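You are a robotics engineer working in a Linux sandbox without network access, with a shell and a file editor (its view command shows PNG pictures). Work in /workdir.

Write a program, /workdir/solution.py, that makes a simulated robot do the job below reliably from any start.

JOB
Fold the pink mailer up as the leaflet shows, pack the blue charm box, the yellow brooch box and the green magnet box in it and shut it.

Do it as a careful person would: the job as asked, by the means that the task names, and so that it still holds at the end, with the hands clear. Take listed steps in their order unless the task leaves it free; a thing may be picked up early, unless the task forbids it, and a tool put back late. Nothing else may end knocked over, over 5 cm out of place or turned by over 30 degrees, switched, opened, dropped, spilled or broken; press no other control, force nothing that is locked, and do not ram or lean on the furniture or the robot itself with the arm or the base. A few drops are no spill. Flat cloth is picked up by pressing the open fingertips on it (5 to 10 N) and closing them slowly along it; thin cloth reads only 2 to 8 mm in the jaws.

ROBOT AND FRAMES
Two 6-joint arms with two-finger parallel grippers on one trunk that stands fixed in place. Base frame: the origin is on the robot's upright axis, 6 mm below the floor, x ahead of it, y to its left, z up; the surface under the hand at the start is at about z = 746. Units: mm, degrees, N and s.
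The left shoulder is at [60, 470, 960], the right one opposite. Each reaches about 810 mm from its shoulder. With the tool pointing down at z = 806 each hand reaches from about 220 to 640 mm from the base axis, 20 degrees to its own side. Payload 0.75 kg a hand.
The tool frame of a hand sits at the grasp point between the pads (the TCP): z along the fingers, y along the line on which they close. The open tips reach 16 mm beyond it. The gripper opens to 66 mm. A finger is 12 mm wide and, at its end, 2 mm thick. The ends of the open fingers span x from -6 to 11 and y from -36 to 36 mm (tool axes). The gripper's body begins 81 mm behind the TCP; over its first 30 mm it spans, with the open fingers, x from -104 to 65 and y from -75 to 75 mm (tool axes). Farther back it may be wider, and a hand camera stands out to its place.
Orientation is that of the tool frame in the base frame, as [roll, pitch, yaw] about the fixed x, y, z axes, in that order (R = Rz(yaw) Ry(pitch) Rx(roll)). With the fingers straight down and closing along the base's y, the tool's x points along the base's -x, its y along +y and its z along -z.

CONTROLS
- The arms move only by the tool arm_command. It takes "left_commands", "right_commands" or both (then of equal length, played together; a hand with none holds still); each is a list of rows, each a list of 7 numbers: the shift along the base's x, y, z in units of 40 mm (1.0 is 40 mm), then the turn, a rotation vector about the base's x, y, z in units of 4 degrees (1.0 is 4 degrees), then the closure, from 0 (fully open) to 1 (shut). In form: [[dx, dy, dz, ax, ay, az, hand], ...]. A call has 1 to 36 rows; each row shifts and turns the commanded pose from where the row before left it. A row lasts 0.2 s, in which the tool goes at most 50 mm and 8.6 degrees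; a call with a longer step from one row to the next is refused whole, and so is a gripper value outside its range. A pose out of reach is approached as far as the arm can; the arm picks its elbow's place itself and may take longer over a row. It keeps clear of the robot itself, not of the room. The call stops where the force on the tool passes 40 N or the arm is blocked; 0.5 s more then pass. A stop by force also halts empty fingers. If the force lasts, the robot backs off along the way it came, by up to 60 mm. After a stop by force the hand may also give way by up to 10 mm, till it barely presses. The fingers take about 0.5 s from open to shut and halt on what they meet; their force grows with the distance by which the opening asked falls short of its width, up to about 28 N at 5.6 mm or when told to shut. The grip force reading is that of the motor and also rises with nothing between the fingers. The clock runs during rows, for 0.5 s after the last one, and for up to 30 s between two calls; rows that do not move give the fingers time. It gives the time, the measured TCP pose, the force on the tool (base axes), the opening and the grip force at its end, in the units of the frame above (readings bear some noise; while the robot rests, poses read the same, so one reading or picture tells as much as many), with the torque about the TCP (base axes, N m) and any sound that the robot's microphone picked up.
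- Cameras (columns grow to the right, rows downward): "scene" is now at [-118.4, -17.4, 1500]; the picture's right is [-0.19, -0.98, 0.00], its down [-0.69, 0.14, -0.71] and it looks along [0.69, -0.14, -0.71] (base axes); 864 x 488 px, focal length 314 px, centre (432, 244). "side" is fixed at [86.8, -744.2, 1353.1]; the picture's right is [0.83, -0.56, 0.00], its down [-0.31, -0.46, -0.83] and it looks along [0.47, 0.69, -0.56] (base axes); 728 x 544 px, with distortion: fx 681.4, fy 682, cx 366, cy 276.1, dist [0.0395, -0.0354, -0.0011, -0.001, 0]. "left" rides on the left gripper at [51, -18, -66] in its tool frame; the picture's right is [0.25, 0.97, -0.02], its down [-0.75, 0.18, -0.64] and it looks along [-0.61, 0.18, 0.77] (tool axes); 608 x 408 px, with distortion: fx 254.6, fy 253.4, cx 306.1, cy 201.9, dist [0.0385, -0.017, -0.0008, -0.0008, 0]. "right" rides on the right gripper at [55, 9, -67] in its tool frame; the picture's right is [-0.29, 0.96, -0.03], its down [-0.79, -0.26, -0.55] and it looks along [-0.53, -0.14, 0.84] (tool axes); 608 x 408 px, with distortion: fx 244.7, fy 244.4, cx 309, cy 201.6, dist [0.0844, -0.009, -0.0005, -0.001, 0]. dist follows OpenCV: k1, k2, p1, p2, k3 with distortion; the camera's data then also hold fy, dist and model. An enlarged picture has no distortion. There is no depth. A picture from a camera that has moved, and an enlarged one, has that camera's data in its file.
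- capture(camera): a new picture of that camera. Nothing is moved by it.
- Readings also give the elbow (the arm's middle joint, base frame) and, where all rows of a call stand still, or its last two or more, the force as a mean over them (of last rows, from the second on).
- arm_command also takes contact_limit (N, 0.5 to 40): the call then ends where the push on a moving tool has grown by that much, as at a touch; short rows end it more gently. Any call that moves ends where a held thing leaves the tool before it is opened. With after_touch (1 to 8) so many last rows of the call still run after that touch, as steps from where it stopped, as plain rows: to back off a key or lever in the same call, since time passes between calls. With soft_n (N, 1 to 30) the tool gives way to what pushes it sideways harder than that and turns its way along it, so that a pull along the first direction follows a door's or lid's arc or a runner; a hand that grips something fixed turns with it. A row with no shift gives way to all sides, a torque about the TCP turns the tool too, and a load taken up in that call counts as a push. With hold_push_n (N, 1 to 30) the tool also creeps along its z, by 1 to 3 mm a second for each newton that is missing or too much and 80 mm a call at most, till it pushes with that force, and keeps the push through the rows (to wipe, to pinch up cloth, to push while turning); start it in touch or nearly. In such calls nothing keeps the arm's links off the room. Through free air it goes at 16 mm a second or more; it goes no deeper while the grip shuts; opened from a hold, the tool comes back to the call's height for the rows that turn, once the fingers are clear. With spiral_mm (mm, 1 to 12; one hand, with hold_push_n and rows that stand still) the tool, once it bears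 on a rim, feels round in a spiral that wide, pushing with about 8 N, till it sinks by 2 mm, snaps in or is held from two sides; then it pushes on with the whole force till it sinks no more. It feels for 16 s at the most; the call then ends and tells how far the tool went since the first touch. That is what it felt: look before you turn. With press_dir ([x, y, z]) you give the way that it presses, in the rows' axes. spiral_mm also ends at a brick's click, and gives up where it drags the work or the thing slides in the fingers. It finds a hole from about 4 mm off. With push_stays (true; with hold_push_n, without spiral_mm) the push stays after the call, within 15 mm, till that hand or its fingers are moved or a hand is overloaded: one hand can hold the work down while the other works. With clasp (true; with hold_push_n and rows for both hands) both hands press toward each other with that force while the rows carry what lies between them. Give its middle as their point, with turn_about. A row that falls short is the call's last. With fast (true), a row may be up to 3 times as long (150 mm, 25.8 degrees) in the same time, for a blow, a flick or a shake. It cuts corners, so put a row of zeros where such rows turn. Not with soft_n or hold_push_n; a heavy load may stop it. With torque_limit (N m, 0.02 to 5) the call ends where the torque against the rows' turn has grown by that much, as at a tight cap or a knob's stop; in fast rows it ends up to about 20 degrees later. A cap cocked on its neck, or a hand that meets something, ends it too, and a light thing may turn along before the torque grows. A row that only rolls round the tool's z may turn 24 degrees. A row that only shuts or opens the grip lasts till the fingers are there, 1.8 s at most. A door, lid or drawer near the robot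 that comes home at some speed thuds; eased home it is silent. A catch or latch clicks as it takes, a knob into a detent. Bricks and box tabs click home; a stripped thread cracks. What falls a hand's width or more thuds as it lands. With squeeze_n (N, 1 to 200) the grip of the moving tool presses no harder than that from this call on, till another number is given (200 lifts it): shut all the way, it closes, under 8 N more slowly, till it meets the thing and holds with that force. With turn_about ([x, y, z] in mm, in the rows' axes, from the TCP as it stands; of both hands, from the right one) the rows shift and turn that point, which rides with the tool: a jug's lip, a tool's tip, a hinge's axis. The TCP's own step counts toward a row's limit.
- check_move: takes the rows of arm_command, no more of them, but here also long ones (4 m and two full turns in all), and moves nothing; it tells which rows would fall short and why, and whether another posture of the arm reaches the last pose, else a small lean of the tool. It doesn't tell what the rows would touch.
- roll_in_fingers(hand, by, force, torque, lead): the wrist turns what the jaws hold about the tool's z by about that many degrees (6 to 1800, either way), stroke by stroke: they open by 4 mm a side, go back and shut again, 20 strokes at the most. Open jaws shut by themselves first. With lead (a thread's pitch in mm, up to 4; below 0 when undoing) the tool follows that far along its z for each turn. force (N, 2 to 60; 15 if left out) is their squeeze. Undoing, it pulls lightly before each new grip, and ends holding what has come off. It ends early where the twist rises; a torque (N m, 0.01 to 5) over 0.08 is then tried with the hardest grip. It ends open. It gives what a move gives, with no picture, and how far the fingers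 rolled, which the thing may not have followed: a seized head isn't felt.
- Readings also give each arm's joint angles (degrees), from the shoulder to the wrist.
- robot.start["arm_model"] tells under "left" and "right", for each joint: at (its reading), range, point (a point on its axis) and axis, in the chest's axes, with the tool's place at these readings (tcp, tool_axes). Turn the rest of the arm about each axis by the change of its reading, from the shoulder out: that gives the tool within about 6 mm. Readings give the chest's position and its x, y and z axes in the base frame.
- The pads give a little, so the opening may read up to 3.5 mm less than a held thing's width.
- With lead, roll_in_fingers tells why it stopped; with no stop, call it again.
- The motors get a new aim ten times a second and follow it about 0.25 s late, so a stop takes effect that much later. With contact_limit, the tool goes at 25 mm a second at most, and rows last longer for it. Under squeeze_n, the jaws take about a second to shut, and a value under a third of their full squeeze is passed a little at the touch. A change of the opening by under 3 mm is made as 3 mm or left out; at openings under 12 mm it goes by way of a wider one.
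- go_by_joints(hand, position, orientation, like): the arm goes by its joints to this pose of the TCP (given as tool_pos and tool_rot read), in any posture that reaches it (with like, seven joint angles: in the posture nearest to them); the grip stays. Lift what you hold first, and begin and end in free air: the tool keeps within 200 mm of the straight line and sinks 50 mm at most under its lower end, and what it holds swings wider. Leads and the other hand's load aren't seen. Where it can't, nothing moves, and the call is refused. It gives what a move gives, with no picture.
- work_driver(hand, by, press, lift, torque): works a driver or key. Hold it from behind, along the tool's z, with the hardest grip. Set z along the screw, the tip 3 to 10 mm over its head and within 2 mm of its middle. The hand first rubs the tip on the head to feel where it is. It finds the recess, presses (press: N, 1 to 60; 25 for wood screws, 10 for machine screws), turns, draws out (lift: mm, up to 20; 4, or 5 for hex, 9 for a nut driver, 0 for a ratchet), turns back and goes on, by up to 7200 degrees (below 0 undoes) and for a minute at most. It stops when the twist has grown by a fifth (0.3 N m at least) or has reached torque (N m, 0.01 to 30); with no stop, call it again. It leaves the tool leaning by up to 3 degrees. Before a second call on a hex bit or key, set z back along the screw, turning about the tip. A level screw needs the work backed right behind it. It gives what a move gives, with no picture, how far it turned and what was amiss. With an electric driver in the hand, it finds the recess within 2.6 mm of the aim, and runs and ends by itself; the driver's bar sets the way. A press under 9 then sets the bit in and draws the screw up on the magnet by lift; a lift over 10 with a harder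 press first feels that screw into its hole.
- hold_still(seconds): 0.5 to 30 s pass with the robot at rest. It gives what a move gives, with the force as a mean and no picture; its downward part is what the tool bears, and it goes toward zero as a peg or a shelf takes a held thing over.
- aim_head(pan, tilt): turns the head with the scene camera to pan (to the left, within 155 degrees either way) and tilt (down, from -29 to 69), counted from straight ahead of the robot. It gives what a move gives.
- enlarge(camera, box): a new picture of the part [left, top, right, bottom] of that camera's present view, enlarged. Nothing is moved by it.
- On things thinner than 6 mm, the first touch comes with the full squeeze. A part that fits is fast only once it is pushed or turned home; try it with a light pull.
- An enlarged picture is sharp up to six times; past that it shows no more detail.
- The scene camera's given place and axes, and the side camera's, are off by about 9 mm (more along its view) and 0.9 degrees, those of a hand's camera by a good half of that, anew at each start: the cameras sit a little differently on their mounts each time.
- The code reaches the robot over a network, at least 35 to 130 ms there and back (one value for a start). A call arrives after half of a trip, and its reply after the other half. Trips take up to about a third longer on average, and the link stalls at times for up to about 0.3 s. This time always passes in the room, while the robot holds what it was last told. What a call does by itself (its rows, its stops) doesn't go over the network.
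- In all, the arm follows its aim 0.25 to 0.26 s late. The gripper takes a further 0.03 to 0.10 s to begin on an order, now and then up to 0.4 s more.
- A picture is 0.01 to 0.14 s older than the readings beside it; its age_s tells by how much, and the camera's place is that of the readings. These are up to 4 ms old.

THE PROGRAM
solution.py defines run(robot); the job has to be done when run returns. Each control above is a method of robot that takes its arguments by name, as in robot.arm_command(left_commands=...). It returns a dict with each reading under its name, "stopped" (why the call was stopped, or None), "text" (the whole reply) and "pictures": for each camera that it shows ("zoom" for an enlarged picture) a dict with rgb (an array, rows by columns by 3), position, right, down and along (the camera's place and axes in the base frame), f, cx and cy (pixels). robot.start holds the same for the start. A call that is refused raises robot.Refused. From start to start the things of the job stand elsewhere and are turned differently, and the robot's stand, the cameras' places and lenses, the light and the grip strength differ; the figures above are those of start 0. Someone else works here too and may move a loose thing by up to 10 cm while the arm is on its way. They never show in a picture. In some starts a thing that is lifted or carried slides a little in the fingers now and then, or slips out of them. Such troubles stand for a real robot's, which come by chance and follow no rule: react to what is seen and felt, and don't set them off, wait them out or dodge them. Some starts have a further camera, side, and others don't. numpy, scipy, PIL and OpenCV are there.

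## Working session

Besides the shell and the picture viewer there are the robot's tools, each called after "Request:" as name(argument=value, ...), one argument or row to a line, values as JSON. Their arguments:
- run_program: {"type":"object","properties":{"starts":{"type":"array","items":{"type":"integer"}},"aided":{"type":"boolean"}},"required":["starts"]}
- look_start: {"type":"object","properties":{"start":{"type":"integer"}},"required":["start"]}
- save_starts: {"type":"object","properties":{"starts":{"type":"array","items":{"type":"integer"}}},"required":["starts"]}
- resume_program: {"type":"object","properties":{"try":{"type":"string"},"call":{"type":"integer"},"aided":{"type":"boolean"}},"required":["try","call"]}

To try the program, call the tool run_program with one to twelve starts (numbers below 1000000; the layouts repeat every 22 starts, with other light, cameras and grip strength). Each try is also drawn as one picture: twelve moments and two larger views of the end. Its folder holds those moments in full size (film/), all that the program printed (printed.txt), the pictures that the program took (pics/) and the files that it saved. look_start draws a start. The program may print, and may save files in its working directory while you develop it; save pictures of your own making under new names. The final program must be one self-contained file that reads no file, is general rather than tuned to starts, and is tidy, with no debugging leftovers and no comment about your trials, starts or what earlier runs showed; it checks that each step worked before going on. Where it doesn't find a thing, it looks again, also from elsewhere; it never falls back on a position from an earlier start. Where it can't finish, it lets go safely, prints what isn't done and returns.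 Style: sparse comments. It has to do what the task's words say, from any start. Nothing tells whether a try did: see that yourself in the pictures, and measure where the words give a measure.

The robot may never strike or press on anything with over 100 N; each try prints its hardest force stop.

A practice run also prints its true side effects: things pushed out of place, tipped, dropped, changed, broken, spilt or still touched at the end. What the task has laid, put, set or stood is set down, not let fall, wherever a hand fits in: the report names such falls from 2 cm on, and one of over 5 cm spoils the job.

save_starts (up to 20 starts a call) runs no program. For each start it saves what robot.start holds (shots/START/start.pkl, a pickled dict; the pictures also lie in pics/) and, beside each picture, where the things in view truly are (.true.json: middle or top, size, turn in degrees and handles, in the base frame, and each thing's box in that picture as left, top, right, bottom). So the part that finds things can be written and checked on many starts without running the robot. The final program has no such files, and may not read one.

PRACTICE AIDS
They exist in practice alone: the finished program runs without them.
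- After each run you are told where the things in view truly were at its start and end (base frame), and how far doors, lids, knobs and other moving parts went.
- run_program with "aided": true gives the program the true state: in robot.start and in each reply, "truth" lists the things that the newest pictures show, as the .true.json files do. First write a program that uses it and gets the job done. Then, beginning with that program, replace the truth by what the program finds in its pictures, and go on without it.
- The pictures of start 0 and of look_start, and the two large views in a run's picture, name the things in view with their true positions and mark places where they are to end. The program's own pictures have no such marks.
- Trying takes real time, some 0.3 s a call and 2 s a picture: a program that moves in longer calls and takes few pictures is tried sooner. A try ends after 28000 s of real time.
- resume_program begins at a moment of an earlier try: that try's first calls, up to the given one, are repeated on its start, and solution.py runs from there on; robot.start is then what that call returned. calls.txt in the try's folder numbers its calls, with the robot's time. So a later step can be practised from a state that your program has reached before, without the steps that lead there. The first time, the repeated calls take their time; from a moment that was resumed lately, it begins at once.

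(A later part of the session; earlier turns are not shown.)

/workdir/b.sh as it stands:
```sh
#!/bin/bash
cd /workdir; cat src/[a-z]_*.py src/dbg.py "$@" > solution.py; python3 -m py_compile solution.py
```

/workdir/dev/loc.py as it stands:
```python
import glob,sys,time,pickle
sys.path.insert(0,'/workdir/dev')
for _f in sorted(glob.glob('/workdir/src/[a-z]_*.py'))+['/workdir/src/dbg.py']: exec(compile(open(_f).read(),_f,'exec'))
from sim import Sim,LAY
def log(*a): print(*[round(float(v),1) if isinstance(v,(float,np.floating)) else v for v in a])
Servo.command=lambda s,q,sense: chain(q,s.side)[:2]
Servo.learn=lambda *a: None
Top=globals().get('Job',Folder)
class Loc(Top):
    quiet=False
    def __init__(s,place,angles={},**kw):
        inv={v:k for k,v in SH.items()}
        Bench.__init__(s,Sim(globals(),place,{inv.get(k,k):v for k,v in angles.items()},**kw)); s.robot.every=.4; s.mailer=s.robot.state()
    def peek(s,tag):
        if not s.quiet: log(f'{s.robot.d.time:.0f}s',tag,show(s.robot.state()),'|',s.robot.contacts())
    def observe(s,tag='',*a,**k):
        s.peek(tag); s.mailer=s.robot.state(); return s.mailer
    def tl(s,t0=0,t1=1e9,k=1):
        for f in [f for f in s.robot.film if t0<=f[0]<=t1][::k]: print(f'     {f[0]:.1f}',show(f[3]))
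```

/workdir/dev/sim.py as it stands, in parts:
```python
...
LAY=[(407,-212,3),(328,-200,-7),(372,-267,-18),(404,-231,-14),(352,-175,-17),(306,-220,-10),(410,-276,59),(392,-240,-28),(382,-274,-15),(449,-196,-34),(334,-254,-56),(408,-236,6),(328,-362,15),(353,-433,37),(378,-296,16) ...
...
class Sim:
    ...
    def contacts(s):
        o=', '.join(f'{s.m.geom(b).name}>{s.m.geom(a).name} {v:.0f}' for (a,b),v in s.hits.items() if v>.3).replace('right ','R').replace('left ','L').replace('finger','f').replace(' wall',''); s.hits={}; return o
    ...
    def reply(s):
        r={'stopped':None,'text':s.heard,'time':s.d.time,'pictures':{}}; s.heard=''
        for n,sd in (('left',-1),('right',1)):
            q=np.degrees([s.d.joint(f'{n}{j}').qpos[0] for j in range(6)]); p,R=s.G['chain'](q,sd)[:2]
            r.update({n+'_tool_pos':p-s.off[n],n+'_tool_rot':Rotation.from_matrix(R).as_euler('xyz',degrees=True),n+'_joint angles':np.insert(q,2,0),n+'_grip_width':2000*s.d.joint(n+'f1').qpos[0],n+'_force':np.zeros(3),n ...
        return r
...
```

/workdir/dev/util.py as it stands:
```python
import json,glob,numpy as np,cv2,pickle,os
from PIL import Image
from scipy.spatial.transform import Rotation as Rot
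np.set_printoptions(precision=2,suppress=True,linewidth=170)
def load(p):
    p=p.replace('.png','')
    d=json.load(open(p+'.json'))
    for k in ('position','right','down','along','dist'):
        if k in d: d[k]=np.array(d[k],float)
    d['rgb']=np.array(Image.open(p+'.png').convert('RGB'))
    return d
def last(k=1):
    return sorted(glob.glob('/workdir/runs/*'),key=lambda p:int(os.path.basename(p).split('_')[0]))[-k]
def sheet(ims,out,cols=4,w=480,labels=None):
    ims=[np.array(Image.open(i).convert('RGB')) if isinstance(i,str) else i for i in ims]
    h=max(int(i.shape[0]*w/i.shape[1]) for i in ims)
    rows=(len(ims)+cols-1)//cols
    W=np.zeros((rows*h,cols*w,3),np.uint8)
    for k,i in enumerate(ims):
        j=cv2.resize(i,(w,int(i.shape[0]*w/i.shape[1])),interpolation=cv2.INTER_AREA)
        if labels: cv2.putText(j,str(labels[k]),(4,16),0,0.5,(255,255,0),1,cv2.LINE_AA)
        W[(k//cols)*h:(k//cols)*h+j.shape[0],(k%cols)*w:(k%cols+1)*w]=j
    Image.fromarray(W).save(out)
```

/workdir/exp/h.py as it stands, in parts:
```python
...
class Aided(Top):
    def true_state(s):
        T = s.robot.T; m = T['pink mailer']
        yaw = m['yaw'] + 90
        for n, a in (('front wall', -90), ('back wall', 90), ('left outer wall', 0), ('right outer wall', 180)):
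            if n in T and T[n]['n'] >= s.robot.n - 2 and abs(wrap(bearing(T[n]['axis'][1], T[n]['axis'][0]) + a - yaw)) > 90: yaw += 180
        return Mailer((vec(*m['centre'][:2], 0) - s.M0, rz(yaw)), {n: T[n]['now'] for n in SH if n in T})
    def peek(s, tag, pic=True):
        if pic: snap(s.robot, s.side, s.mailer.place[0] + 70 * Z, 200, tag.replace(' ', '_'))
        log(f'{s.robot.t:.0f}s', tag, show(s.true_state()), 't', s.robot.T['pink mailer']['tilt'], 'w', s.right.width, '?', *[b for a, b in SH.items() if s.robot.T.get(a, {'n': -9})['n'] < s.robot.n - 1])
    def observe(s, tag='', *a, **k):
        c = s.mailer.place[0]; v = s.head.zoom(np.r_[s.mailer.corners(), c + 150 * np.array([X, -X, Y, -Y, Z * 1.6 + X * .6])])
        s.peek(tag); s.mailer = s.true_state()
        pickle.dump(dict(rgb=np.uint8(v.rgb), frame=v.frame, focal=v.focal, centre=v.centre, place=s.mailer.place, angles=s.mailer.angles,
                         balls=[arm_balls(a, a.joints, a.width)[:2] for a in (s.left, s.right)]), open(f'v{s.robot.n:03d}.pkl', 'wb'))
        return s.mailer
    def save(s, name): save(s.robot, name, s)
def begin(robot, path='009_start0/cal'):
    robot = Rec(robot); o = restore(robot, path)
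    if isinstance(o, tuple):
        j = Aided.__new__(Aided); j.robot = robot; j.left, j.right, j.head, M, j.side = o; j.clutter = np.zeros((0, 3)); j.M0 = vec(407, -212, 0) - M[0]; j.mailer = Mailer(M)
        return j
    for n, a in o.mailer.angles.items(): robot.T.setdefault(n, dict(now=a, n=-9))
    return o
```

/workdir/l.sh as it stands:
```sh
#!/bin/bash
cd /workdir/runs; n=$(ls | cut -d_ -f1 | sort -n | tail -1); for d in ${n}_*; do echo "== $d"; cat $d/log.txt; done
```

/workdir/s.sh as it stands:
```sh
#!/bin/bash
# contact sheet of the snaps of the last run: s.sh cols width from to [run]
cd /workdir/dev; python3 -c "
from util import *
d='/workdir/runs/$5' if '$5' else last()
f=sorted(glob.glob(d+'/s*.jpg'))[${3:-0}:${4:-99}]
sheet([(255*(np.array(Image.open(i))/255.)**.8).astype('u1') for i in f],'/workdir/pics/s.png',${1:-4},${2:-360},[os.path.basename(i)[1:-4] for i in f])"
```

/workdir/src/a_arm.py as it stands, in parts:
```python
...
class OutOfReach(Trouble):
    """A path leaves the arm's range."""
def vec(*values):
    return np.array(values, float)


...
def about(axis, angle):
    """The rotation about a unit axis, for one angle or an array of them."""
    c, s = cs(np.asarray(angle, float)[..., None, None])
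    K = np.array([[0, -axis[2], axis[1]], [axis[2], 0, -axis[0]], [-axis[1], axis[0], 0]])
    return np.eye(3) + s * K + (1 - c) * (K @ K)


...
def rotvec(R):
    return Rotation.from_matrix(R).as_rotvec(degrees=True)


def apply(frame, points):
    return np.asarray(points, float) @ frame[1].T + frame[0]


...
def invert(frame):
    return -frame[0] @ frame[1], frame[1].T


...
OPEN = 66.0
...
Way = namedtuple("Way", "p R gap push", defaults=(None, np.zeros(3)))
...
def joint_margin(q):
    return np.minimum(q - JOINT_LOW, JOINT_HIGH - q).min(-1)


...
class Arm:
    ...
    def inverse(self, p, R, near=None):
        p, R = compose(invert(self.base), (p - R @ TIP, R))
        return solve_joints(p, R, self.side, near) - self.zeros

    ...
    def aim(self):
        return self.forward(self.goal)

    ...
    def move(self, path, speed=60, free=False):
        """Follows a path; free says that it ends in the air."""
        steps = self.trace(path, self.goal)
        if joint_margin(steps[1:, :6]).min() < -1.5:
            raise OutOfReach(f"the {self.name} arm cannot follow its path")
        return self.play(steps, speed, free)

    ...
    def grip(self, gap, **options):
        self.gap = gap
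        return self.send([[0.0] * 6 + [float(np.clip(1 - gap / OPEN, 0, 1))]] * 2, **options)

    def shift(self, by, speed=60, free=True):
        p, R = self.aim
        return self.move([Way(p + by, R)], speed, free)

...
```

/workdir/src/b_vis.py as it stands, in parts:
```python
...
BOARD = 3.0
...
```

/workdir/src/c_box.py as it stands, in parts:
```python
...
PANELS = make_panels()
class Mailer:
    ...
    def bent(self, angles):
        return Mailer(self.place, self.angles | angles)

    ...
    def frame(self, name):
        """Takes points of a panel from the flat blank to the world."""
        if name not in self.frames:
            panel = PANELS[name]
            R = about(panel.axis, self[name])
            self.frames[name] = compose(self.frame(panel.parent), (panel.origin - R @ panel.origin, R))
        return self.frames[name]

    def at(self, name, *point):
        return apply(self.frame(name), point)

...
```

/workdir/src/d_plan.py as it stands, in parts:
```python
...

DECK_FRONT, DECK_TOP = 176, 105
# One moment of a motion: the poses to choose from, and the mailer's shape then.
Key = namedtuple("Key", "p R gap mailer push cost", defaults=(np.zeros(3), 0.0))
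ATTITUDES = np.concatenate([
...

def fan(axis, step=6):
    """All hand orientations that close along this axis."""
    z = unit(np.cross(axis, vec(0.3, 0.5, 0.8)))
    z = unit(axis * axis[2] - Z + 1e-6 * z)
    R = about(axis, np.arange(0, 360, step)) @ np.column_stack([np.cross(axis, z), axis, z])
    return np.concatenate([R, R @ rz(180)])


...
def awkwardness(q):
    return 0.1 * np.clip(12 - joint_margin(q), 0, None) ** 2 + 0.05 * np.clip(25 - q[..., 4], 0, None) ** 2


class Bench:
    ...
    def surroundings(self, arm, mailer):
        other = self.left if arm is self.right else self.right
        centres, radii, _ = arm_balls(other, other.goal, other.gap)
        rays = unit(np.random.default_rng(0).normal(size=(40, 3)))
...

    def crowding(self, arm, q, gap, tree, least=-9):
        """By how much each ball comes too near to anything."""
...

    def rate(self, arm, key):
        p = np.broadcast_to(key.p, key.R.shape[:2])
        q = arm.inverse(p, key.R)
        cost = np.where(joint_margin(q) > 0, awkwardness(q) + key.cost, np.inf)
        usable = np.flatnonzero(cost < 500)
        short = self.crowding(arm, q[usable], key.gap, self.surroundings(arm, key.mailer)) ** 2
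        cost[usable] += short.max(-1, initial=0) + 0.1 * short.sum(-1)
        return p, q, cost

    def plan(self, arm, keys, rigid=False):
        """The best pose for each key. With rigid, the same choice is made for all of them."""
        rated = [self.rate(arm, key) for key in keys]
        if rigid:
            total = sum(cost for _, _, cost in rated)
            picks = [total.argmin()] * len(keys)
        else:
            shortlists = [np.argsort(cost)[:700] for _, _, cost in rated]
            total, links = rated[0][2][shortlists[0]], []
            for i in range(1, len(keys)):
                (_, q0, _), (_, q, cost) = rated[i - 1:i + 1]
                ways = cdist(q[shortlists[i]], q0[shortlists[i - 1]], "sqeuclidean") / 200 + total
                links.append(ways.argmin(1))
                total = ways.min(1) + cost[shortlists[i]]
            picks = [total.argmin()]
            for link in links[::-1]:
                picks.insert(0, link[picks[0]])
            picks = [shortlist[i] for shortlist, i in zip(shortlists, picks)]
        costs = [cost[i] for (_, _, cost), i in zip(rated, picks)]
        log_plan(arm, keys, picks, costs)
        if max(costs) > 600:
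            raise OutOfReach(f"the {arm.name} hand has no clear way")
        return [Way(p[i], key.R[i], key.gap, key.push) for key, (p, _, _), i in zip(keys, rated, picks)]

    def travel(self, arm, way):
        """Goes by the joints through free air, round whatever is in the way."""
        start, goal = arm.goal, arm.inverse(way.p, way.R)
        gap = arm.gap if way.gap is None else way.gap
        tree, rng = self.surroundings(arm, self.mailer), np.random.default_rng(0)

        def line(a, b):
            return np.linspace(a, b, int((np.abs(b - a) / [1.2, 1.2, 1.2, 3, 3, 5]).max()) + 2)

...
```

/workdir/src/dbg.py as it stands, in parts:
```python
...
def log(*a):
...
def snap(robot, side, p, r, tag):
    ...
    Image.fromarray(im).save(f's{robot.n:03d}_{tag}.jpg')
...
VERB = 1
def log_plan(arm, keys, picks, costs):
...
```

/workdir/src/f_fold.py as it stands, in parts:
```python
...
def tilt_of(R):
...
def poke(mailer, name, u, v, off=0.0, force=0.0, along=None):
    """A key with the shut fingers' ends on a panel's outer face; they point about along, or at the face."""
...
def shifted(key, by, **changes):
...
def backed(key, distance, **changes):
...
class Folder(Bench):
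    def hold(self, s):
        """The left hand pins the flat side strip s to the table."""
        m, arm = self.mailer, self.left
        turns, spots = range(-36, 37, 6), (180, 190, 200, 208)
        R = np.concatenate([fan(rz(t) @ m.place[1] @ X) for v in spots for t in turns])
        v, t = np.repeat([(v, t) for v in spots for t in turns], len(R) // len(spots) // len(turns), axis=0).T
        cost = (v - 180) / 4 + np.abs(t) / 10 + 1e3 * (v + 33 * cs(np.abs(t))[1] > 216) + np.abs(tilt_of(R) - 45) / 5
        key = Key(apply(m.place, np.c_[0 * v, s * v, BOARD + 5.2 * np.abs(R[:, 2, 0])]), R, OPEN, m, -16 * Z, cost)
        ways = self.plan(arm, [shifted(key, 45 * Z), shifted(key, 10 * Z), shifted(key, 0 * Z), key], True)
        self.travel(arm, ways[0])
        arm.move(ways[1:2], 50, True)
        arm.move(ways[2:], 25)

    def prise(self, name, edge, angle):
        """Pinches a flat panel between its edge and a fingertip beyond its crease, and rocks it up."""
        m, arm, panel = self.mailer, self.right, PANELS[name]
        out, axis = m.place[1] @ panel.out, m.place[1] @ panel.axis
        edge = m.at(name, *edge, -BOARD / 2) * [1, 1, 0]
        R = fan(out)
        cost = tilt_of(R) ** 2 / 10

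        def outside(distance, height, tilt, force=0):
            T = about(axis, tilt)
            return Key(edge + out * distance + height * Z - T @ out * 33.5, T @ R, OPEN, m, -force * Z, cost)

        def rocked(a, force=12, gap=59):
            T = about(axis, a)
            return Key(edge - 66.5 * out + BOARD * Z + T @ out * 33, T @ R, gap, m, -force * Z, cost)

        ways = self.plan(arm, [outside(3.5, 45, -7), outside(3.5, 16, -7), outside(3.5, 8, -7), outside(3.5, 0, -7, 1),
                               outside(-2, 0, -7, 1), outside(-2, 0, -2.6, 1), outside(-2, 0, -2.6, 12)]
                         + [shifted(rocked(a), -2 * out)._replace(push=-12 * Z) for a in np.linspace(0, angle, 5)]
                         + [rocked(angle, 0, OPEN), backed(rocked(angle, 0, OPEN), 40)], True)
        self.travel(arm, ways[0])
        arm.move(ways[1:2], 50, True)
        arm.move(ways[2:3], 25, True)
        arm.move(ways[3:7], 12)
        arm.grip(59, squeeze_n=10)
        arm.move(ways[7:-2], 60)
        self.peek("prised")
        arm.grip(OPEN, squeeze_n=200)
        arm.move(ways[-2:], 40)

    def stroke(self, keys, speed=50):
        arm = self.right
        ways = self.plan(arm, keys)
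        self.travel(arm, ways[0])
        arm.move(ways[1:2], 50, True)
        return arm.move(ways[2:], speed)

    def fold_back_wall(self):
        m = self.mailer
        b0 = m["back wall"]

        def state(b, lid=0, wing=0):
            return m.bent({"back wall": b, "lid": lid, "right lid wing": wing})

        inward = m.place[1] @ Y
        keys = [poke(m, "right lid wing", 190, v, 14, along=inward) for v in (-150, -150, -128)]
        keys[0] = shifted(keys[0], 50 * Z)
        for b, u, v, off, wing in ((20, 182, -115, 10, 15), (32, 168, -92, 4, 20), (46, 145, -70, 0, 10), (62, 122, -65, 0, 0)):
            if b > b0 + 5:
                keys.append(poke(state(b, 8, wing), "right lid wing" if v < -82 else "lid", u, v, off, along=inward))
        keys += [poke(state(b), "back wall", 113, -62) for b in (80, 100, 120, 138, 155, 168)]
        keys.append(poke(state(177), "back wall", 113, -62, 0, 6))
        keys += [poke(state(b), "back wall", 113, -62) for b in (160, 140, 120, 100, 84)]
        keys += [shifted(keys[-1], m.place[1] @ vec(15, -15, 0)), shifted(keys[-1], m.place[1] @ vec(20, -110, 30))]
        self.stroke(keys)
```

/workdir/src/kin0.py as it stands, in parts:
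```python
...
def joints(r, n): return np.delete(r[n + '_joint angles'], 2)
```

Request:
resume_program(
  try="024_start0",
  call=63,
  aided=true,
)

```text
start 0: the program ran to its end; ended at 174 s after 18 calls; force stops 0; side effects: mailer left inner is still touched; picture: runs/025_start0/film.png
truly, at the start (base frame, mm): pink mailer middle [407.0, -212.0, 747.0], turned -87.0 degrees; blue charm box middle [514.0, 93.0, 759.0], turned -51.0 degrees; pink mailer inside top [411.0, -212.0, 749.0], turned -87.0 degrees; yellow brooch box middle [340.0, 71.0, 759.0], turned -22.0 degrees; green magnet box middle [420.0, 90.0, 759.0], turned 131.0 degrees; white order tray middle [423.0, 79.0, 752.0], turned -85.0 degrees; pink mailer left inner wall middle [397.0, -18.0, 747.0], turned to 0.0 degrees (shut 90.0, open 0.0); pink mailer left wall top middle [398.0, -52.0, 747.0], turned to 0.0 degrees (shut 90.0, open 0.0); pink mailer left outer wall middle [400.0, -87.0, 747.0], turned to -0.0 degrees (shut 90.0, open 0.0); pink mailer left front ear middle [314.0, -102.0, 747.0], turned to -0.0 degrees (shut 90.0, open 0.0); pink mailer front wall middle [320.0, -217.0, 747.0], turned to 0.0 degrees (shut 90.0, open 0.0); pink mailer left back ear middle [487.0, -92.0, 747.0], turned to 0.0 degrees (shut 90.0, open 0.0); apple doll arm middle [542.0, 261.0, 767.0], turned -87.0 degrees; pink mailer right front ear middle [327.0, -332.0, 747.0], turned to -0.0 degrees (shut 90.0, open 0.0); pink mailer right outer wall middle [414.0, -337.0, 747.0], turned to -0.0 degrees (shut 90.0, open 0.0); pink mailer back wall middle [495.0, -207.0, 747.0], turned to -0.0 degrees (shut 90.0, open 0.0)
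truly, at the end (base frame, mm): pink mailer middle [405.0, -213.0, 747.0], turned -87.0 degrees; blue charm box middle [514.0, 93.0, 759.0], turned -51.0 degrees; pink mailer inside top [409.0, -212.0, 749.0], turned -87.0 degrees; yellow brooch box middle [340.0, 71.0, 759.0], turned -22.0 degrees; green magnet box middle [420.0, 90.0, 759.0], turned 131.0 degrees; pink mailer left inner wall middle [397.0, -19.0, 747.0], turned to 0.3 degrees (shut 90.0, open 0.0); pink mailer left wall top middle [398.0, -53.0, 747.0], turned to -0.3 degrees (shut 90.0, open 0.0); pink mailer left outer wall middle [400.0, -88.0, 747.0], turned to 0.0 degrees (shut 90.0, open 0.0); pink mailer right back ear middle [497.0, -324.0, 749.0], turned to 1.3 degrees (shut 90.0, open 0.0); pink mailer right outer wall middle [411.0, -337.0, 747.0], turned to 0.0 degrees (shut 90.0, open 0.0); white order tray middle [423.0, 79.0, 752.0], turned -85.0 degrees; pink mailer right wall top middle [412.0, -372.0, 747.0], turned to 0.0 degrees (shut 90.0, open 0.0); pink mailer left back ear middle [487.0, -94.0, 749.0], turned to -0.0 degrees (shut 90.0, open 0.0); pink mailer left front ear middle [314.0, -102.0, 747.0], turned to -0.0 degrees (shut 90.0, open 0.0); pink mailer back wall middle [493.0, -209.0, 749.0], turned to 2.6 degrees (shut 90.0, open 0.0); pink mailer right inner wall middle [414.0, -407.0, 747.0], turned to 0.0 degrees (shut 90.0, open 0.0)
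truly, parts that move: pink mailer left inner wall turns from 90 (shut) to 0 (open) degrees: 0 at the start, 0 to 0.3 on the way, 0.3 at the end; pink mailer left wall top turns from 90 (shut) to 0 (open) degrees: 0 at the start, -0.3 to 0 on the way, -0.3 at the end; pink mailer left outer wall turns from 90 (shut) to 0 (open) degrees: -0 at the start, -0 to -0 on the way, 0 at the end; pink mailer left front ear turns from 90 (shut) to 0 (open) degrees: -0 at the start, -0 to -0 on the way, -0 at the end; pink mailer front wall turns from 90 (shut) to 0 (open) degrees: 0 at the start, 0 to 0 on the way, 0 at the end; pink mailer left back ear turns from 90 (shut) to 0 (open) degrees: 0 at the start, 0 to 0 on the way, -0 at the end; pink mailer right front ear turns from 90 (shut) to 0 (open) degrees: -0 at the start, -0 to -0 on the way, -0 at the end; pink mailer right outer wall turns from 90 (shut) to 0 (open) degrees: -0 at the start, -0 to -0 on the way, 0 at the end
```

```bash
cd /workdir && ./l.sh; ./s.sh 3 440 0 6
```

```text
== 025_start0
   plan r 7@3 7@3 7@3 7@3 7@3 3@3 3@3 0@93 8@-177 15@-177 23@-177 30@-177 30@-177 30@-177
down [118.8 -99.9   0.2] [ 53.5 -99.9   8.4] 64.9 0.0 [1.5, 1.1, 9.2] (404,-215) y3 
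slid [116.5 -98.3   0.1] [ 50.1 -98.3   8.2] 65.9 1.5 [14.6, 5.2, -4.2] (404,-215) y3 
pressed [116.7 -98.    0.2] [ 49.9 -98.1   2.9] 65.9 0.8 [13.7, 4.6, 20.2] (404,-215) y3 
grip [116.1 -98.1   0.2] [ 49.7 -98.2   2.9] 65.5 7.8 [2.3, -0.5, 17.0] (404,-215) y3 
a1 [115.1 -98.2  11.9] [ 49.5 -98.3   3.2] 65.1 7.7 [14.4, 5.2, 6.2] (404,-215) y3 B=12
a2 [113.2 -97.7  20.1] [ 50.6 -97.7   3.4] 63.8 6.9 [14.4, 5.6, 4.5] (403,-216) y3 B=20
168s prised (403,-216) y3 B=20 t 0 w 63.8 ? F lid tuck Lw Rfe Ri
```

View /workdir/pics/s.png

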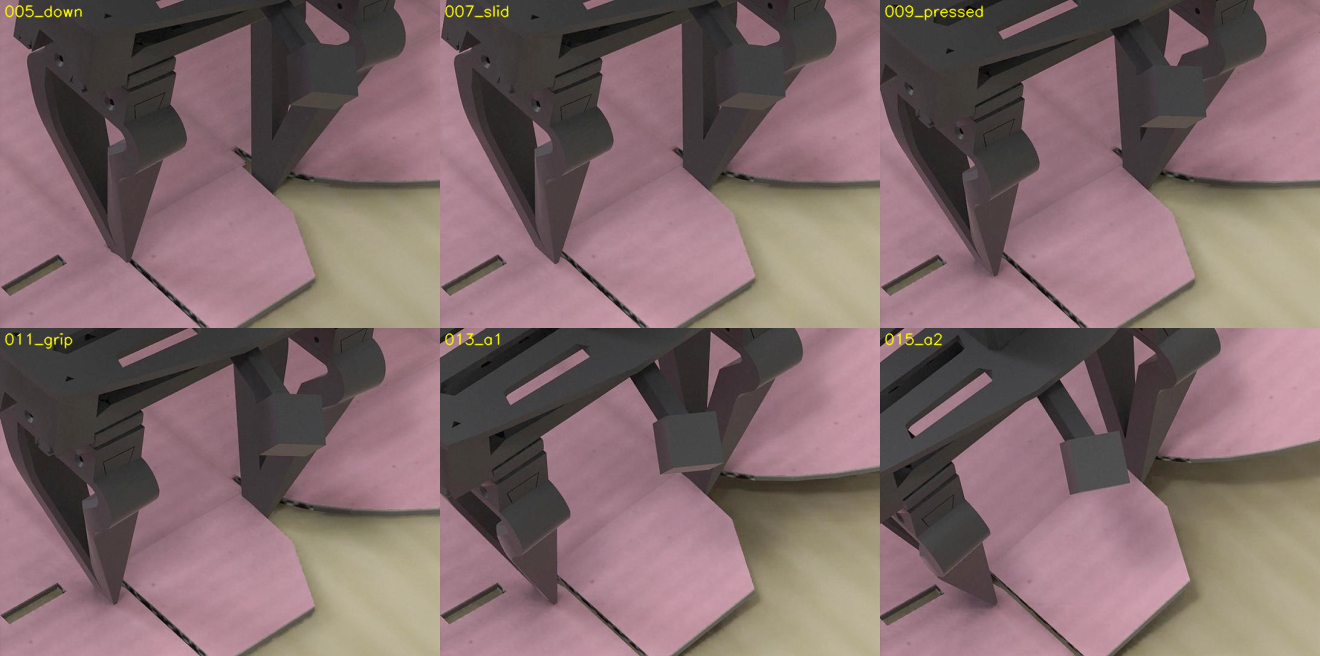

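```bash
cd /workdir && python3 - <<'EOF'
s=open('src/f_fold.py').read()
a=s.index('    def prise('); b=s.index('    def stroke(')
s=s[:a]+'''    def prise(self, name, edge, angles):
        """Pinches a flat panel between its edge and a fingertip beyond its crease, and rocks it up in rounds."""
        m, arm, panel = self.mailer, self.right, PANELS[name]
        out, axis = m.place[1] @ panel.out, m.place[1] @ panel.axis
        edge = apply(m.place, (*edge, 0))
        R = fan(out)
        cost = tilt_of(R) ** 2 / 10

        def outside(distance, height, tilt=-7, force=0):
            T = about(axis, tilt)
            return Key(edge + out * distance + height * Z - T @ out * 33.5, T @ R, OPEN, m, -force * Z, cost)

        def rocked(angle, force=12, gap=52):
            T = about(axis, angle)
            return Key(edge - 67 * out + BOARD * Z + T @ out * 32.5, T @ R, gap, m, -force * Z, cost)

        pick = self.choose(arm, [outside(7, 45), outside(7, 0), rocked(max(angles))])
        self.travel(arm, pick(outside(7, 45)))
        arm.move([pick(outside(7, 18))], 50, True)
        arm.move([pick(outside(7, 9))], 25, True)
        for angle, start in zip(angles, (7, 3, 3)):
            arm.move(map(pick, [outside(start, -0.5, -7, 1), outside(-2, -0.5, -7, 1), outside(-1, -0.5, -2.6, 1),
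                                outside(-0.5, -0.5, -2.6, 12)]), 14)
            arm.grip(52, squeeze_n=10)
            arm.move([pick(rocked(a)) for a in np.linspace(0, angle, 5)], 60)
            self.peek("prised")
            arm.move([pick(rocked(a)) for a in np.linspace(angle, angle / 2, 3)], 60)
            arm.grip(OPEN, squeeze_n=200)
            arm.move([pick(shifted(rocked(angle / 2, 0, OPEN), 2 * (out + Z)))], 30)
        arm.shift(45 * Z)

'''+s[b:]
s=s.replace('''        ways = self.plan(arm, [shifted(key, 45 * Z), shifted(key, 10 * Z), shifted(key, 0 * Z), key], True)
''','''        keys = [shifted(key, 45 * Z), shifted(key, 10 * Z), shifted(key, 0 * Z), key]
        ways = list(map(self.choose(arm, keys), keys))
''')
open('src/f_fold.py','w').write(s)
s=open('src/d_plan.py').read()
a=s.index('    def rate('); b=s.index('    def travel(')
s=s[:a]+'''    def rate(self, arm, key):
        q = arm.inverse(key.p, key.R)
        cost = np.where(joint_margin(q) > 0, awkwardness(q) + key.cost, np.inf)
        usable = np.flatnonzero(cost < TOO_DEAR)
        short = self.crowding(arm, q[usable], key.gap, self.surroundings(arm, key.mailer)) ** 2
        cost[usable] += short.max(-1, initial=0) + 0.1 * short.sum(-1)
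        return q, cost

    def choose(self, arm, keys):
        """Makes one choice of pose that suits all the keys. Gives a function from a key to its Way."""
        costs = np.array([self.rate(arm, key)[1] for key in keys])
        best = costs.sum(0).argmin()
        log_plan(arm, keys, [best] * len(keys), costs[:, best])
        if costs[:, best].max() > TOO_DEAR:
            raise OutOfReach(f"the {arm.name} hand has no clear way")
        return lambda key: way_of(key, best)

    def plan(self, arm, keys):
        """The best pose for each key, with little motion of the joints between them."""
        rated = [self.rate(arm, key) for key in keys]
        shortlists = [np.argsort(cost)[:700] for _, cost in rated]
        total, links, last = np.zeros(1), [], arm.goal[None]
        for (q, cost), shortlist in zip(rated, shortlists):
            totals = cdist(q[shortlist], last, "sqeuclidean") / (200 if links else 5000) + total
            links.append(totals.argmin(1))
            total, last = totals.min(1) + cost[shortlist], q[shortlist]
        picks = [total.argmin()]
        for link in links[:0:-1]:
            picks.insert(0, link[picks[0]])
        picks = [shortlist[i] for shortlist, i in zip(shortlists, picks)]
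        costs = [cost[i] for (_, cost), i in zip(rated, picks)]
        log_plan(arm, keys, picks, costs)
        if max(costs) > TOO_DEAR:
            raise OutOfReach(f"the {arm.name} hand has no clear way")
        return list(map(way_of, keys, picks))

'''+s[b:]
s=s.replace("DECK_FRONT, DECK_TOP = 176, 105\n","DECK_FRONT, DECK_TOP = 176, 105\nTOO_DEAR = 600\n")
s=s.replace('def fan(axis','''def way_of(key, i):
    return Way(np.broadcast_to(key.p, key.R.shape[:2])[i], key.R[i], key.gap, key.push)


def fan(axis''')
open('src/d_plan.py','w').write(s)
EOF
cat > exp/e.py <<'EOF'
def run(robot):
    j = begin(robot, '024_start0/p1'); j.observe()
    j.prise('back wall',(117,-101),(28,40,50)); j.observe('p2'); j.save('p2')
    if j.mailer['back wall'] > 12: j.fold_back_wall(); j.observe('B'); j.save('B')
EOF
python3 - <<'EOF'
s=open('/workdir/src/f_fold.py').read()
s=s.replace('''        return arm.move(ways[2:], speed)
''','''        for i in range(2, len(ways), CHUNK):
            arm.move(ways[i:i + CHUNK], speed)
            self.peek(f"key{min(i + CHUNK, len(ways)) - 1}")
''')
open('/workdir/src/f_fold.py','w').write(s)
EOF
echo "CHUNK = 3" >> src/dbg.py; ./b.sh exp/h.py exp/e.py
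```

```text
(no output)
```

Request:
resume_program(
  try="024_start0",
  call=63,
  aided=true,
)

```text
start 0: the program crashed; ended at 184 s after 15 calls; force stops 0; side effects: mailer right back ear is still touched; mailer left inner is still touched; picture: runs/026_start0/film.png
truly, at the start (base frame, mm): pink mailer middle [407.0, -212.0, 747.0], turned -87.0 degrees; blue charm box middle [514.0, 93.0, 759.0], turned -51.0 degrees; pink mailer inside top [411.0, -212.0, 749.0], turned -87.0 degrees; yellow brooch box middle [340.0, 71.0, 759.0], turned -22.0 degrees; green magnet box middle [420.0, 90.0, 759.0], turned 131.0 degrees; white order tray middle [423.0, 79.0, 752.0], turned -85.0 degrees; pink mailer left inner wall middle [397.0, -18.0, 747.0], turned to 0.0 degrees (shut 90.0, open 0.0); pink mailer left wall top middle [398.0, -52.0, 747.0], turned to 0.0 degrees (shut 90.0, open 0.0); pink mailer left outer wall middle [400.0, -87.0, 747.0], turned to -0.0 degrees (shut 90.0, open 0.0); pink mailer left front ear middle [314.0, -102.0, 747.0], turned to -0.0 degrees (shut 90.0, open 0.0); pink mailer front wall middle [320.0, -217.0, 747.0], turned to 0.0 degrees (shut 90.0, open 0.0); pink mailer left back ear middle [487.0, -92.0, 747.0], turned to 0.0 degrees (shut 90.0, open 0.0); apple doll arm middle [542.0, 261.0, 767.0], turned -87.0 degrees; pink mailer right front ear middle [327.0, -332.0, 747.0], turned to -0.0 degrees (shut 90.0, open 0.0); pink mailer right outer wall middle [414.0, -337.0, 747.0], turned to -0.0 degrees (shut 90.0, open 0.0); pink mailer back wall middle [495.0, -207.0, 747.0], turned to -0.0 degrees (shut 90.0, open 0.0)
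truly, at the end (base frame, mm): pink mailer middle [404.0, -213.0, 747.0], turned -88.0 degrees; blue charm box middle [514.0, 93.0, 759.0], turned -51.0 degrees; pink mailer inside top [408.0, -213.0, 749.0], turned -88.0 degrees; yellow brooch box middle [340.0, 71.0, 759.0], turned -22.0 degrees; green magnet box middle [420.0, 90.0, 759.0], turned 131.0 degrees; pink mailer left inner wall middle [397.0, -19.0, 747.0], turned to 0.3 degrees (shut 90.0, open 0.0); pink mailer right back ear middle [494.0, -325.0, 747.0], turned to -0.0 degrees (shut 90.0, open 0.0); pink mailer left wall top middle [398.0, -53.0, 747.0], turned to -0.3 degrees (shut 90.0, open 0.0); pink mailer left outer wall middle [399.0, -88.0, 747.0], turned to -0.0 degrees (shut 90.0, open 0.0); pink mailer right lid wing middle [582.0, -312.0, 747.0], turned to -0.0 degrees (shut 90.0, open 0.0); pink mailer right outer wall middle [408.0, -338.0, 747.0], turned to 0.0 degrees (shut 90.0, open 0.0); pink mailer back wall middle [492.0, -210.0, 747.0], turned to 0.0 degrees (shut 90.0, open 0.0); white order tray middle [423.0, 79.0, 752.0], turned -85.0 degrees; pink mailer right wall top middle [409.0, -373.0, 747.0], turned to 0.0 degrees (shut 90.0, open 0.0); pink mailer left back ear middle [486.0, -95.0, 747.0], turned to -0.0 degrees (shut 90.0, open 0.0); pink mailer left front ear middle [313.0, -101.0, 747.0], turned to -0.0 degrees (shut 90.0, open 0.0)
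truly, parts that move: pink mailer left inner wall turns from 90 (shut) to 0 (open) degrees: 0 at the start, 0 to 0.3 on the way, 0.3 at the end; pink mailer left wall top turns from 90 (shut) to 0 (open) degrees: 0 at the start, -0.3 to 0 on the way, -0.3 at the end; pink mailer left outer wall turns from 90 (shut) to 0 (open) degrees: -0 at the start, -0.1 to -0 on the way, -0 at the end; pink mailer left front ear turns from 90 (shut) to 0 (open) degrees: -0 at the start, -0 to -0 on the way, -0 at the end; pink mailer front wall turns from 90 (shut) to 0 (open) degrees: 0 at the start, 0 to 0 on the way, 0 at the end; pink mailer left back ear turns from 90 (shut) to 0 (open) degrees: 0 at the start, 0 to 0 on the way, -0 at the end; pink mailer right front ear turns from 90 (shut) to 0 (open) degrees: -0 at the start, -0 to -0 on the way, -0 at the end; pink mailer right outer wall turns from 90 (shut) to 0 (open) degrees: -0 at the start, -0 to -0 on the way, 0 at the end
Traceback (most recent call last):
  File "solution.py", line 1040, in run
    j.prise('back wall',(117,-101),(28,40,50)); j.observe('p2'); j.save('p2')
    ~~~~~~~^^^^^^^^^^^^^^^^^^^^^^^^^^^^^^^^^^^
  File "solution.py", line 918, in prise
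    arm.move([pick(rocked(a)) for a in np.linspace(0, angle, 5)], 60)
    ~~~~~~~~^^^^^^^^^^^^^^^^^^^^^^^^^^^^^^^^^^^^^^^^^^^^^^^^^^^^^^^^^
  File "solution.py", line 230, in move
    raise OutOfReach(f"the {self.name} arm cannot follow its path")
<run_path>.OutOfReach: the right arm cannot follow its path
```

```bash
cd /workdir && ./l.sh; ./s.sh 4 360
```

```text
== 026_start0
145s  (404,-215) y3  t 0 w 65.7 ? F lid tuck Lw Rfe Rw
   plan r 7@3 7@3 50@-177
171s prised (403,-216) y2 B=3 t 0 w 52.7 ? F lid tuck Lw Rfe Ri
```

```bash
cd /workdir && cat > exp/e.py <<'EOF'
def run(robot):
    j = begin(robot, '024_start0/p1'); r = j.robot; R = j.right; j.observe()
    mv = R.move; e = j.mailer.at('back wall', 117, -99, 0)
    def rep(tag):
        snap(r, j.side, e + vec(-10, 0, 20), 45, tag)
        p, Q = R.pose; y = Q[:, 1] * np.sign(Q[0, 1]) * (R.width / 2 + .5); m = j.true_state(); I = invert(m.place)
        log(tag, apply(invert(m.frame('right back ear')), p + y), apply(I, p - y), rotvec(Q @ R.aim[1].T), R.width, R.reply['right_finger_force'], R.joints[3:], m['back wall'], m['right back ear'])
    def move(path, speed=60, free=False):
        path = list(path)
        if len(path) == 5:
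            rep('grip')
            for i in range(1, 5): mv(path[i:i + 1], speed); rep(f'a{i}')
        else: mv(path, speed, free)
    R.move = move
    j.prise('back wall',(117,-101),(28, 34)); j.observe()
EOF
./b.sh exp/h.py exp/e.py
```

```text
(no output)
```

Request:
resume_program(
  try="024_start0",
  call=63,
  aided=true,
)

```text
start 0: the program ran to its end; ended at 202 s after 38 calls; force stops 0; side effects: mailer left inner is still touched; picture: runs/027_start0/film.png
truly, at the start (base frame, mm): pink mailer middle [407.0, -212.0, 747.0], turned -87.0 degrees; blue charm box middle [514.0, 93.0, 759.0], turned -51.0 degrees; pink mailer inside top [411.0, -212.0, 749.0], turned -87.0 degrees; yellow brooch box middle [340.0, 71.0, 759.0], turned -22.0 degrees; green magnet box middle [420.0, 90.0, 759.0], turned 131.0 degrees; white order tray middle [423.0, 79.0, 752.0], turned -85.0 degrees; pink mailer left inner wall middle [397.0, -18.0, 747.0], turned to 0.0 degrees (shut 90.0, open 0.0); pink mailer left wall top middle [398.0, -52.0, 747.0], turned to 0.0 degrees (shut 90.0, open 0.0); pink mailer left outer wall middle [400.0, -87.0, 747.0], turned to -0.0 degrees (shut 90.0, open 0.0); pink mailer left front ear middle [314.0, -102.0, 747.0], turned to -0.0 degrees (shut 90.0, open 0.0); pink mailer front wall middle [320.0, -217.0, 747.0], turned to 0.0 degrees (shut 90.0, open 0.0); pink mailer left back ear middle [487.0, -92.0, 747.0], turned to 0.0 degrees (shut 90.0, open 0.0); apple doll arm middle [542.0, 261.0, 767.0], turned -87.0 degrees; pink mailer right front ear middle [327.0, -332.0, 747.0], turned to -0.0 degrees (shut 90.0, open 0.0); pink mailer right outer wall middle [414.0, -337.0, 747.0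], turned to -0.0 degrees (shut 90.0, open 0.0); pink mailer back wall middle [495.0, -207.0, 747.0], turned to -0.0 degrees (shut 90.0, open 0.0)
truly, at the end (base frame, mm): pink mailer middle [401.0, -213.0, 747.0], turned -89.0 degrees; blue charm box middle [514.0, 93.0, 759.0], turned -51.0 degrees; pink mailer inside top [405.0, -213.0, 749.0], turned -89.0 degrees; yellow brooch box middle [340.0, 71.0, 759.0], turned -22.0 degrees; green magnet box middle [420.0, 90.0, 759.0], turned 131.0 degrees; pink mailer left inner wall middle [396.0, -19.0, 747.0], turned to 0.3 degrees (shut 90.0, open 0.0); pink mailer left wall top middle [397.0, -53.0, 747.0], turned to -0.3 degrees (shut 90.0, open 0.0); pink mailer left outer wall middle [398.0, -88.0, 747.0], turned to -0.0 degrees (shut 90.0, open 0.0); pink mailer right back ear middle [490.0, -326.0, 749.0], turned to -0.2 degrees (shut 90.0, open 0.0); white order tray middle [423.0, 79.0, 752.0], turned -85.0 degrees; pink mailer right lid wing middle [577.0, -315.0, 754.0], turned to -0.2 degrees (shut 90.0, open 0.0); pink mailer left back ear middle [485.0, -96.0, 749.0], turned to 0.8 degrees (shut 90.0, open 0.0); pink mailer left front ear middle [311.0, -100.0, 747.0], turned to 0.2 degrees (shut 90.0, open 0.0); pink mailer back wall middle [489.0, -211.0, 749.0], turned to 3.2 degrees (shut 90.0, open 0.0); pink mailer right outer wall middle [403.0, -338.0, 747.0], turned to 0.1 degrees (shut 90.0, open 0.0); pink mailer right wall top middle [404.0, -373.0, 747.0], turned to 0.0 degrees (shut 90.0, open 0.0)
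truly, parts that move: pink mailer left inner wall turns from 90 (shut) to 0 (open) degrees: 0 at the start, 0 to 0.4 on the way, 0.3 at the end; pink mailer left wall top turns from 90 (shut) to 0 (open) degrees: 0 at the start, -0.3 to 0 on the way, -0.3 at the end; pink mailer left outer wall turns from 90 (shut) to 0 (open) degrees: -0 at the start, -0 to 0.2 on the way, -0 at the end; pink mailer left front ear turns from 90 (shut) to 0 (open) degrees: -0 at the start, -0 to 0.2 on the way, 0.2 at the end; pink mailer front wall turns from 90 (shut) to 0 (open) degrees: 0 at the start, 0 to 0 on the way, 0 at the end; pink mailer left back ear turns from 90 (shut) to 0 (open) degrees: 0 at the start, 0 to 0.8 on the way, 0.8 at the end; pink mailer right front ear turns from 90 (shut) to 0 (open) degrees: -0 at the start, -0 to -0 on the way, -0 at the end; pink mailer right outer wall turns from 90 (shut) to 0 (open) degrees: -0 at the start, -0.6 to 0.1 on the way, 0.1 at the end
```

```bash
cd /workdir && ./l.sh; ./s.sh 4 360
```

```text
== 027_start0
145s  (404,-215) y3  t 0 w 65.7 ? F lid tuck Lw Rfe Rw
   plan r 7@3 7@3 34@-177
grip [ 117.4 -100.7   -2.4] [  52.2 -100.4    3. ] [ 0.2 -0.  -0.3] 64.3 8.0 [ -2.2  52.8 -71.7] 0.8 1.0
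a1 [ 115.9 -101.    -2.4] [  51.7 -100.6    2.9] [ 0.   0.2 -0.4] 63.0 8.6 [ -6.8  39.5 -66.9] 10.7 1.4
a2 [ 115.3 -100.2   -2. ] [ 50.9 -99.7   3.1] [ 0.1  0.3 -0.5] 62.8 8.1 [-12.5  29.7 -60.7] 18.2 1.7
a3 [ 116.7 -100.    -1.7] [  58.5 -100.4    3.1] [ 0.2  0.2 -0.6] 56.7 8.2 [-24.4  20.2 -48.4] 22.8 2.4
a4 [ 116.2 -100.3   -1.2] [  58.  -100.6    3.4] [ 0.1  0.4 -0.6] 56.5 8.2 [-51.3  13.4 -20.6] 29.4 1.7
170s prised (401,-216) y2 B=29 Rbe=2 t 0 w 56.5 ? F lid tuck Lw Rfe Ri
grip [125.1 -96.3   1.3] [ 70.8 -97.8   4.4] [ 0.3 -1.  -0.4] 53.3 4.0 [ -2.5  52.2 -71.6] -0.0 1.1
a1 [117.6 -96.9   9.3] [ 66.6 -98.3   3.2] [ 0.2  0.1 -0.4] 50.6 0.1 [ -7.5  37.1 -66.2] 0.0 0.0
a2 [113.6 -97.5  15.6] [ 63.7 -99.2   3.4] [-0.   0.7 -0.1] 50.8 0.0 [-16.1  25.9 -57.5] 0.8 -0.1
a3 [111.1 -97.5  23.1] [ 63.8 -99.    3.5] [-0.2  0.6 -0.3] 50.8 0.0 [-38.8  15.7 -33.7] 0.8 -0.1
a4 [106.8 -97.6  28.9] [ 62.5 -99.1   3.6] [0.1 1.  0. ] 50.8 0.1 [-90.4  11.9  18.8] 1.7 -0.1
192s prised (399,-216) y1 B=2 t 0 w 50.8 ? F lid tuck Lw Rfe Ri
202s  (399,-216) y1 B=3 t 0 w 65.9 ? F lid tuck Lw Rfe Ri
```

```bash
cd /workdir && python3 - <<'EOF'
s=open('src/f_fold.py').read()
a=s.index('    def prise('); b=s.index('    def stroke(')
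s=s[:a]+'''    def scoop(self, name, edge, angle, force=6, slide=6):
        """One fingertip presses against a panel's edge and carries it up by friction."""
        m, arm, panel = self.mailer, self.right, PANELS[name]
        out, axis = m.place[1] @ panel.out, m.place[1] @ panel.axis
        tilts, upright = np.arange(-9, 70, 4), fan(out, 8)
        upright = upright[tilt_of(upright) < 45]
        R = (about(axis, tilts)[:, None] @ upright).reshape(-1, 3, 3)
        tilt, lean = np.repeat(tilts, len(upright)), np.tile(tilt_of(upright), len(tilts))
        finger = about(axis, tilt) @ out * (OPEN / 2 + 0.5)
        corner = m.at(name, *edge, -BOARD / 2)
        depth = np.clip(corner[2], 0, 8) + 0.7

        def key(a, clear=0.0, push=0.0):
            state = m.bent({name: a})
            p = state.at(name, *edge, -BOARD / 2) + depth * R[..., 2] - finger + out * clear
            cost = (tilt + 9) / 5 + lean ** 2 / (10 + 5 * max(a, 0)) + 1e3 * (tilt > max(a - 15, -9))
            return Key(p, R, OPEN, state, -push * about(axis, a) @ out, cost)

        start = m[name]
        keys = [shifted(key(start, 6), height * Z) for height in (45 + depth, 16 + depth, 7 + depth, 0)]
        keys += [key(start + (angle - start) * t, -2 - slide * min(1, 2 * t), force) for t in np.linspace(0, 1, 9)]
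        keys += [key(start + (angle - start) * t, -slide, force * t) for t in (0.8, 0.6)]
        keys += [shifted(keys[-1], 6 * out), backed(shifted(keys[-1], 6 * out), 45)]
        ways = self.plan(arm, keys)
        self.travel(arm, ways[0])
        arm.move(ways[1:2], 50, True)
        arm.move(ways[2:3], 25, True)
        arm.move(ways[3:5], 14)
        self.peek("edge")
        for i in range(5, 13, CHUNK):
            arm.move(ways[i:min(13, i + CHUNK)], 40)
            self.peek("scooped")
        arm.move(ways[13:], 40)

'''+s[b:]
open('src/f_fold.py','w').write(s)
EOF
cat > /tmp/t.py <<'EOF'
exec(open('/workdir/dev/loc.py').read())
j=Loc(LAY[0]); t=time.time(); VERB=1; CHUNK=2
j.hold(1); j.observe('held')
j.scoop('back wall',(117,-101),50); j.observe('p1')
j.scoop('back wall',(117,-101),105); j.observe('p2')
EOF
python3 /tmp/t.py | sed 's/Lf-\?1>Linner [0-9]*,\? \?//g'
```

```text
   plan l 42@93 42@93 42@93 42@93
9s held (407,-212) y3  | 
   plan r 9@3 9@3 9@3 9@3 9@3 9@3 9@3 9@3 9@3 9@3 9@3 9@3 9@3 9@3 9@3 9@3 9@3
19s edge (403,-212) y2  | Rf-1>table 4, Rf-1>Rback ear 3
20s scooped (396,-212,z2) y0 lid=-2 Ro=-2 | Rf-1>table 3, Rf-1>Rback ear 3, 
22s scooped (392,-212,z9) y-1 lid=-2 Lfe=2 Lo=2 Ro=-2 | Rf-1>Rback ear 2, 
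23s scooped (387,-211,z15) y-3 lid=-2 Lfe=2 Lbe=2 Lo=3 Lt=2 Li=2 Ro=-2 | Rf-1>Rback ear 2, Rf-1>back 1
24s scooped (382,-211,z20) y-4 B=2 lid=-2 Lfe=3 Lbe=2 Lo=4 Lt=2 Li=3 Ro=-2 | Rf-1>back 2, Rf-1>Rback ear 2, 
27s p1 (386,-212) y-3  | Rf-1>back 2, Rf-1>Rback ear 1, 
   plan r 9@-3 9@-3 9@-3 9@-3 9@-3 9@-3 9@-3 9@-3 9@55 17@110 25@135 35@148 51@146 38@150 32@162 32@162 32@162
34s edge (382,-211) y-4  | Rf-1>table 4, Rf-1>Rback ear 2
36s scooped (372,-210,z10) y-7 lid=-2 Lfe=2 Lo=2 Ro=-2 | Rf-1>table 3, Rf-1>Rback ear 3, 
38s scooped (360,-208,z21) y-10 B=2 lid=-2 Lfe=3 Lbe=2 Lo=5 Lt=2 Li=3 Ro=-2 | Rf-1>Rback ear 3, Rf-1>back 2
40s scooped (349,-207) y-13  | Rf-1>back 2, Rf-1>Rback ear 2, Rf1>Router 1
44s scooped (350,-207) y-13  | 
48s p2 (350,-207) y-13  | 
```

```bash
cd /workdir && python3 - <<'EOF'
s=open('src/f_fold.py').read()
s=s.replace("(46, 145, -70, 0, 10), (62, 122, -65, 0, 0))","(46, 155, -70, 0, 10), (62, 148, -65, 0, 0))")
s=s.replace('''        keys += [poke(state(b), "back wall", 113, -62) for b in (80, 100, 120, 138, 155, 168)]
''','''        keys += [poke(state(b, lid), "lid", u, -60) for b, lid, u in ((80, 12, 146), (102, 13, 145), (120, 10, 132))]
        keys += [poke(state(b), "back wall", u, -60) for b, u in ((140, 119), (155, 116), (168, 114))]
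''').replace('113, -62','114, -60').replace("-16 * Z, cost","-22 * Z, cost")
open('src/f_fold.py','w').write(s)
s=open('dev/loc.py').read()
s=s.replace("s.robot.contacts())","re.sub(r'Lf-?1>Linner \\d+,? ?','',s.robot.contacts()))").replace("import glob","import re,glob")
open('dev/loc.py','w').write(s)
EOF
cat > /tmp/t.py <<'EOF'
exec(open('/workdir/dev/loc.py').read())
j=Loc(LAY[0]); t=time.time(); VERB=1; CHUNK=4
j.hold(1); j.observe('held')
j.scoop('back wall',(117,101),55,7,3); j.observe('p1')
j.fold_back_wall(); j.observe('B')
EOF
python3 /tmp/t.py
```

```text
   plan l 42@93 42@93 42@93 42@93
10s held (407,-212) y3 Lt=-2 | 
   plan r 12@-39 12@-39 12@-39 12@-39 12@-39 12@-39 12@-39 12@-39 12@-39 12@-39 12@-39 12@-39 5@3 12@-39 12@-39 12@-39 12@-39
20s edge (402,-212) y2 Lt=-2 | Rf1>Llid wing 1, Rf1>table 7, Rf1>Lback ear 6
21s scooped (391,-212) y-1 B=17 lid=-3 Lbe=8 Lt=-2 | Rf1>Lback ear 7, Rf1>table 1
23s scooped (386,-212,z1) y-2 B=38 lid=-3 Lbe=20 Lt=-2 Li=2 Ro=-2 | Rf1>Lback ear 6, 
27s p1 (386,-212) y-2 B=10 lid=-3 Lbe=3 Lt=-2 | Rf1>Lback ear 6, 
   plan r 63@-98 49@-90 49@-90 70@-95 77@-80 84@-70 84@-70 77@-60 63@-44 56@-36 49@-26 42@-14 42@-14 42@-14 42@-14 42@-14 49@-26 49@-26 49@-26 42@-29 49@-39
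38s key5 (389,-207,z37) y-2 B=15 lid=-2 Lfe=4 Lbe=3 Lo=7 Lt=4 Li=5 Ro=-2 Rw=2 | Rf1>Rlid wing 3
41s key9 (371,-198,z57) y-7 B=25 lid=-3 Lfe=14 Lbe=12 Lo=19 Lt=5 Li=5 Rbe=25 | Rf1>Rlid wing 8, Rf1>back 7, Rf1>Rback ear 6, Rf1>Router 15, Rf1>bottom 1, Rrail>Rback ear 3
44s key13 (363,-195,z28) y-9 B=48 lid=41 Lfe=9 Lbe=4 Lo=11 Li=3 Rbe=30 Ro=-2 Rw=-61 | Rf1>back 9, Rrail>Rback ear 13, Rwrist>Rlid wing 14, Rf1>Rlid wing 2, Rf1>Rback ear 1, Rrail>Rlid wing 16, Rf1>Router 5, Rrail>lid 23
47s key17 (380,-192,z58) y-4 B=26 lid=20 Lfe=14 Lbe=11 Lo=18 Lt=5 Li=6 Rbe=14 Rw=-36 | Rrail>lid 21, Rrail>Rlid wing 10, Rwrist>Rlid wing 11, Rrail>Rback ear 13, Rf1>Router 4, Rf1>back 9, Rmotor>Rlid wing 1
51s key20 (388,-207) y-1 B=18 lid=13 Lfe=2 Lbe=3 Lt=-2 Li=2 Rbe=12 Rw=-29 | Rrail>Rlid wing 2, Rf1>Rlid wing 3, Rrail>Rback ear 5, Rmotor>Rlid wing 1, Rf1>Rback ear 1, Rmount>Rlid wing 0
51s B (388,-207) y-1 B=18 lid=13 Lfe=2 Lbe=3 Lt=-2 Li=2 Rbe=12 Rw=-29 | 
```

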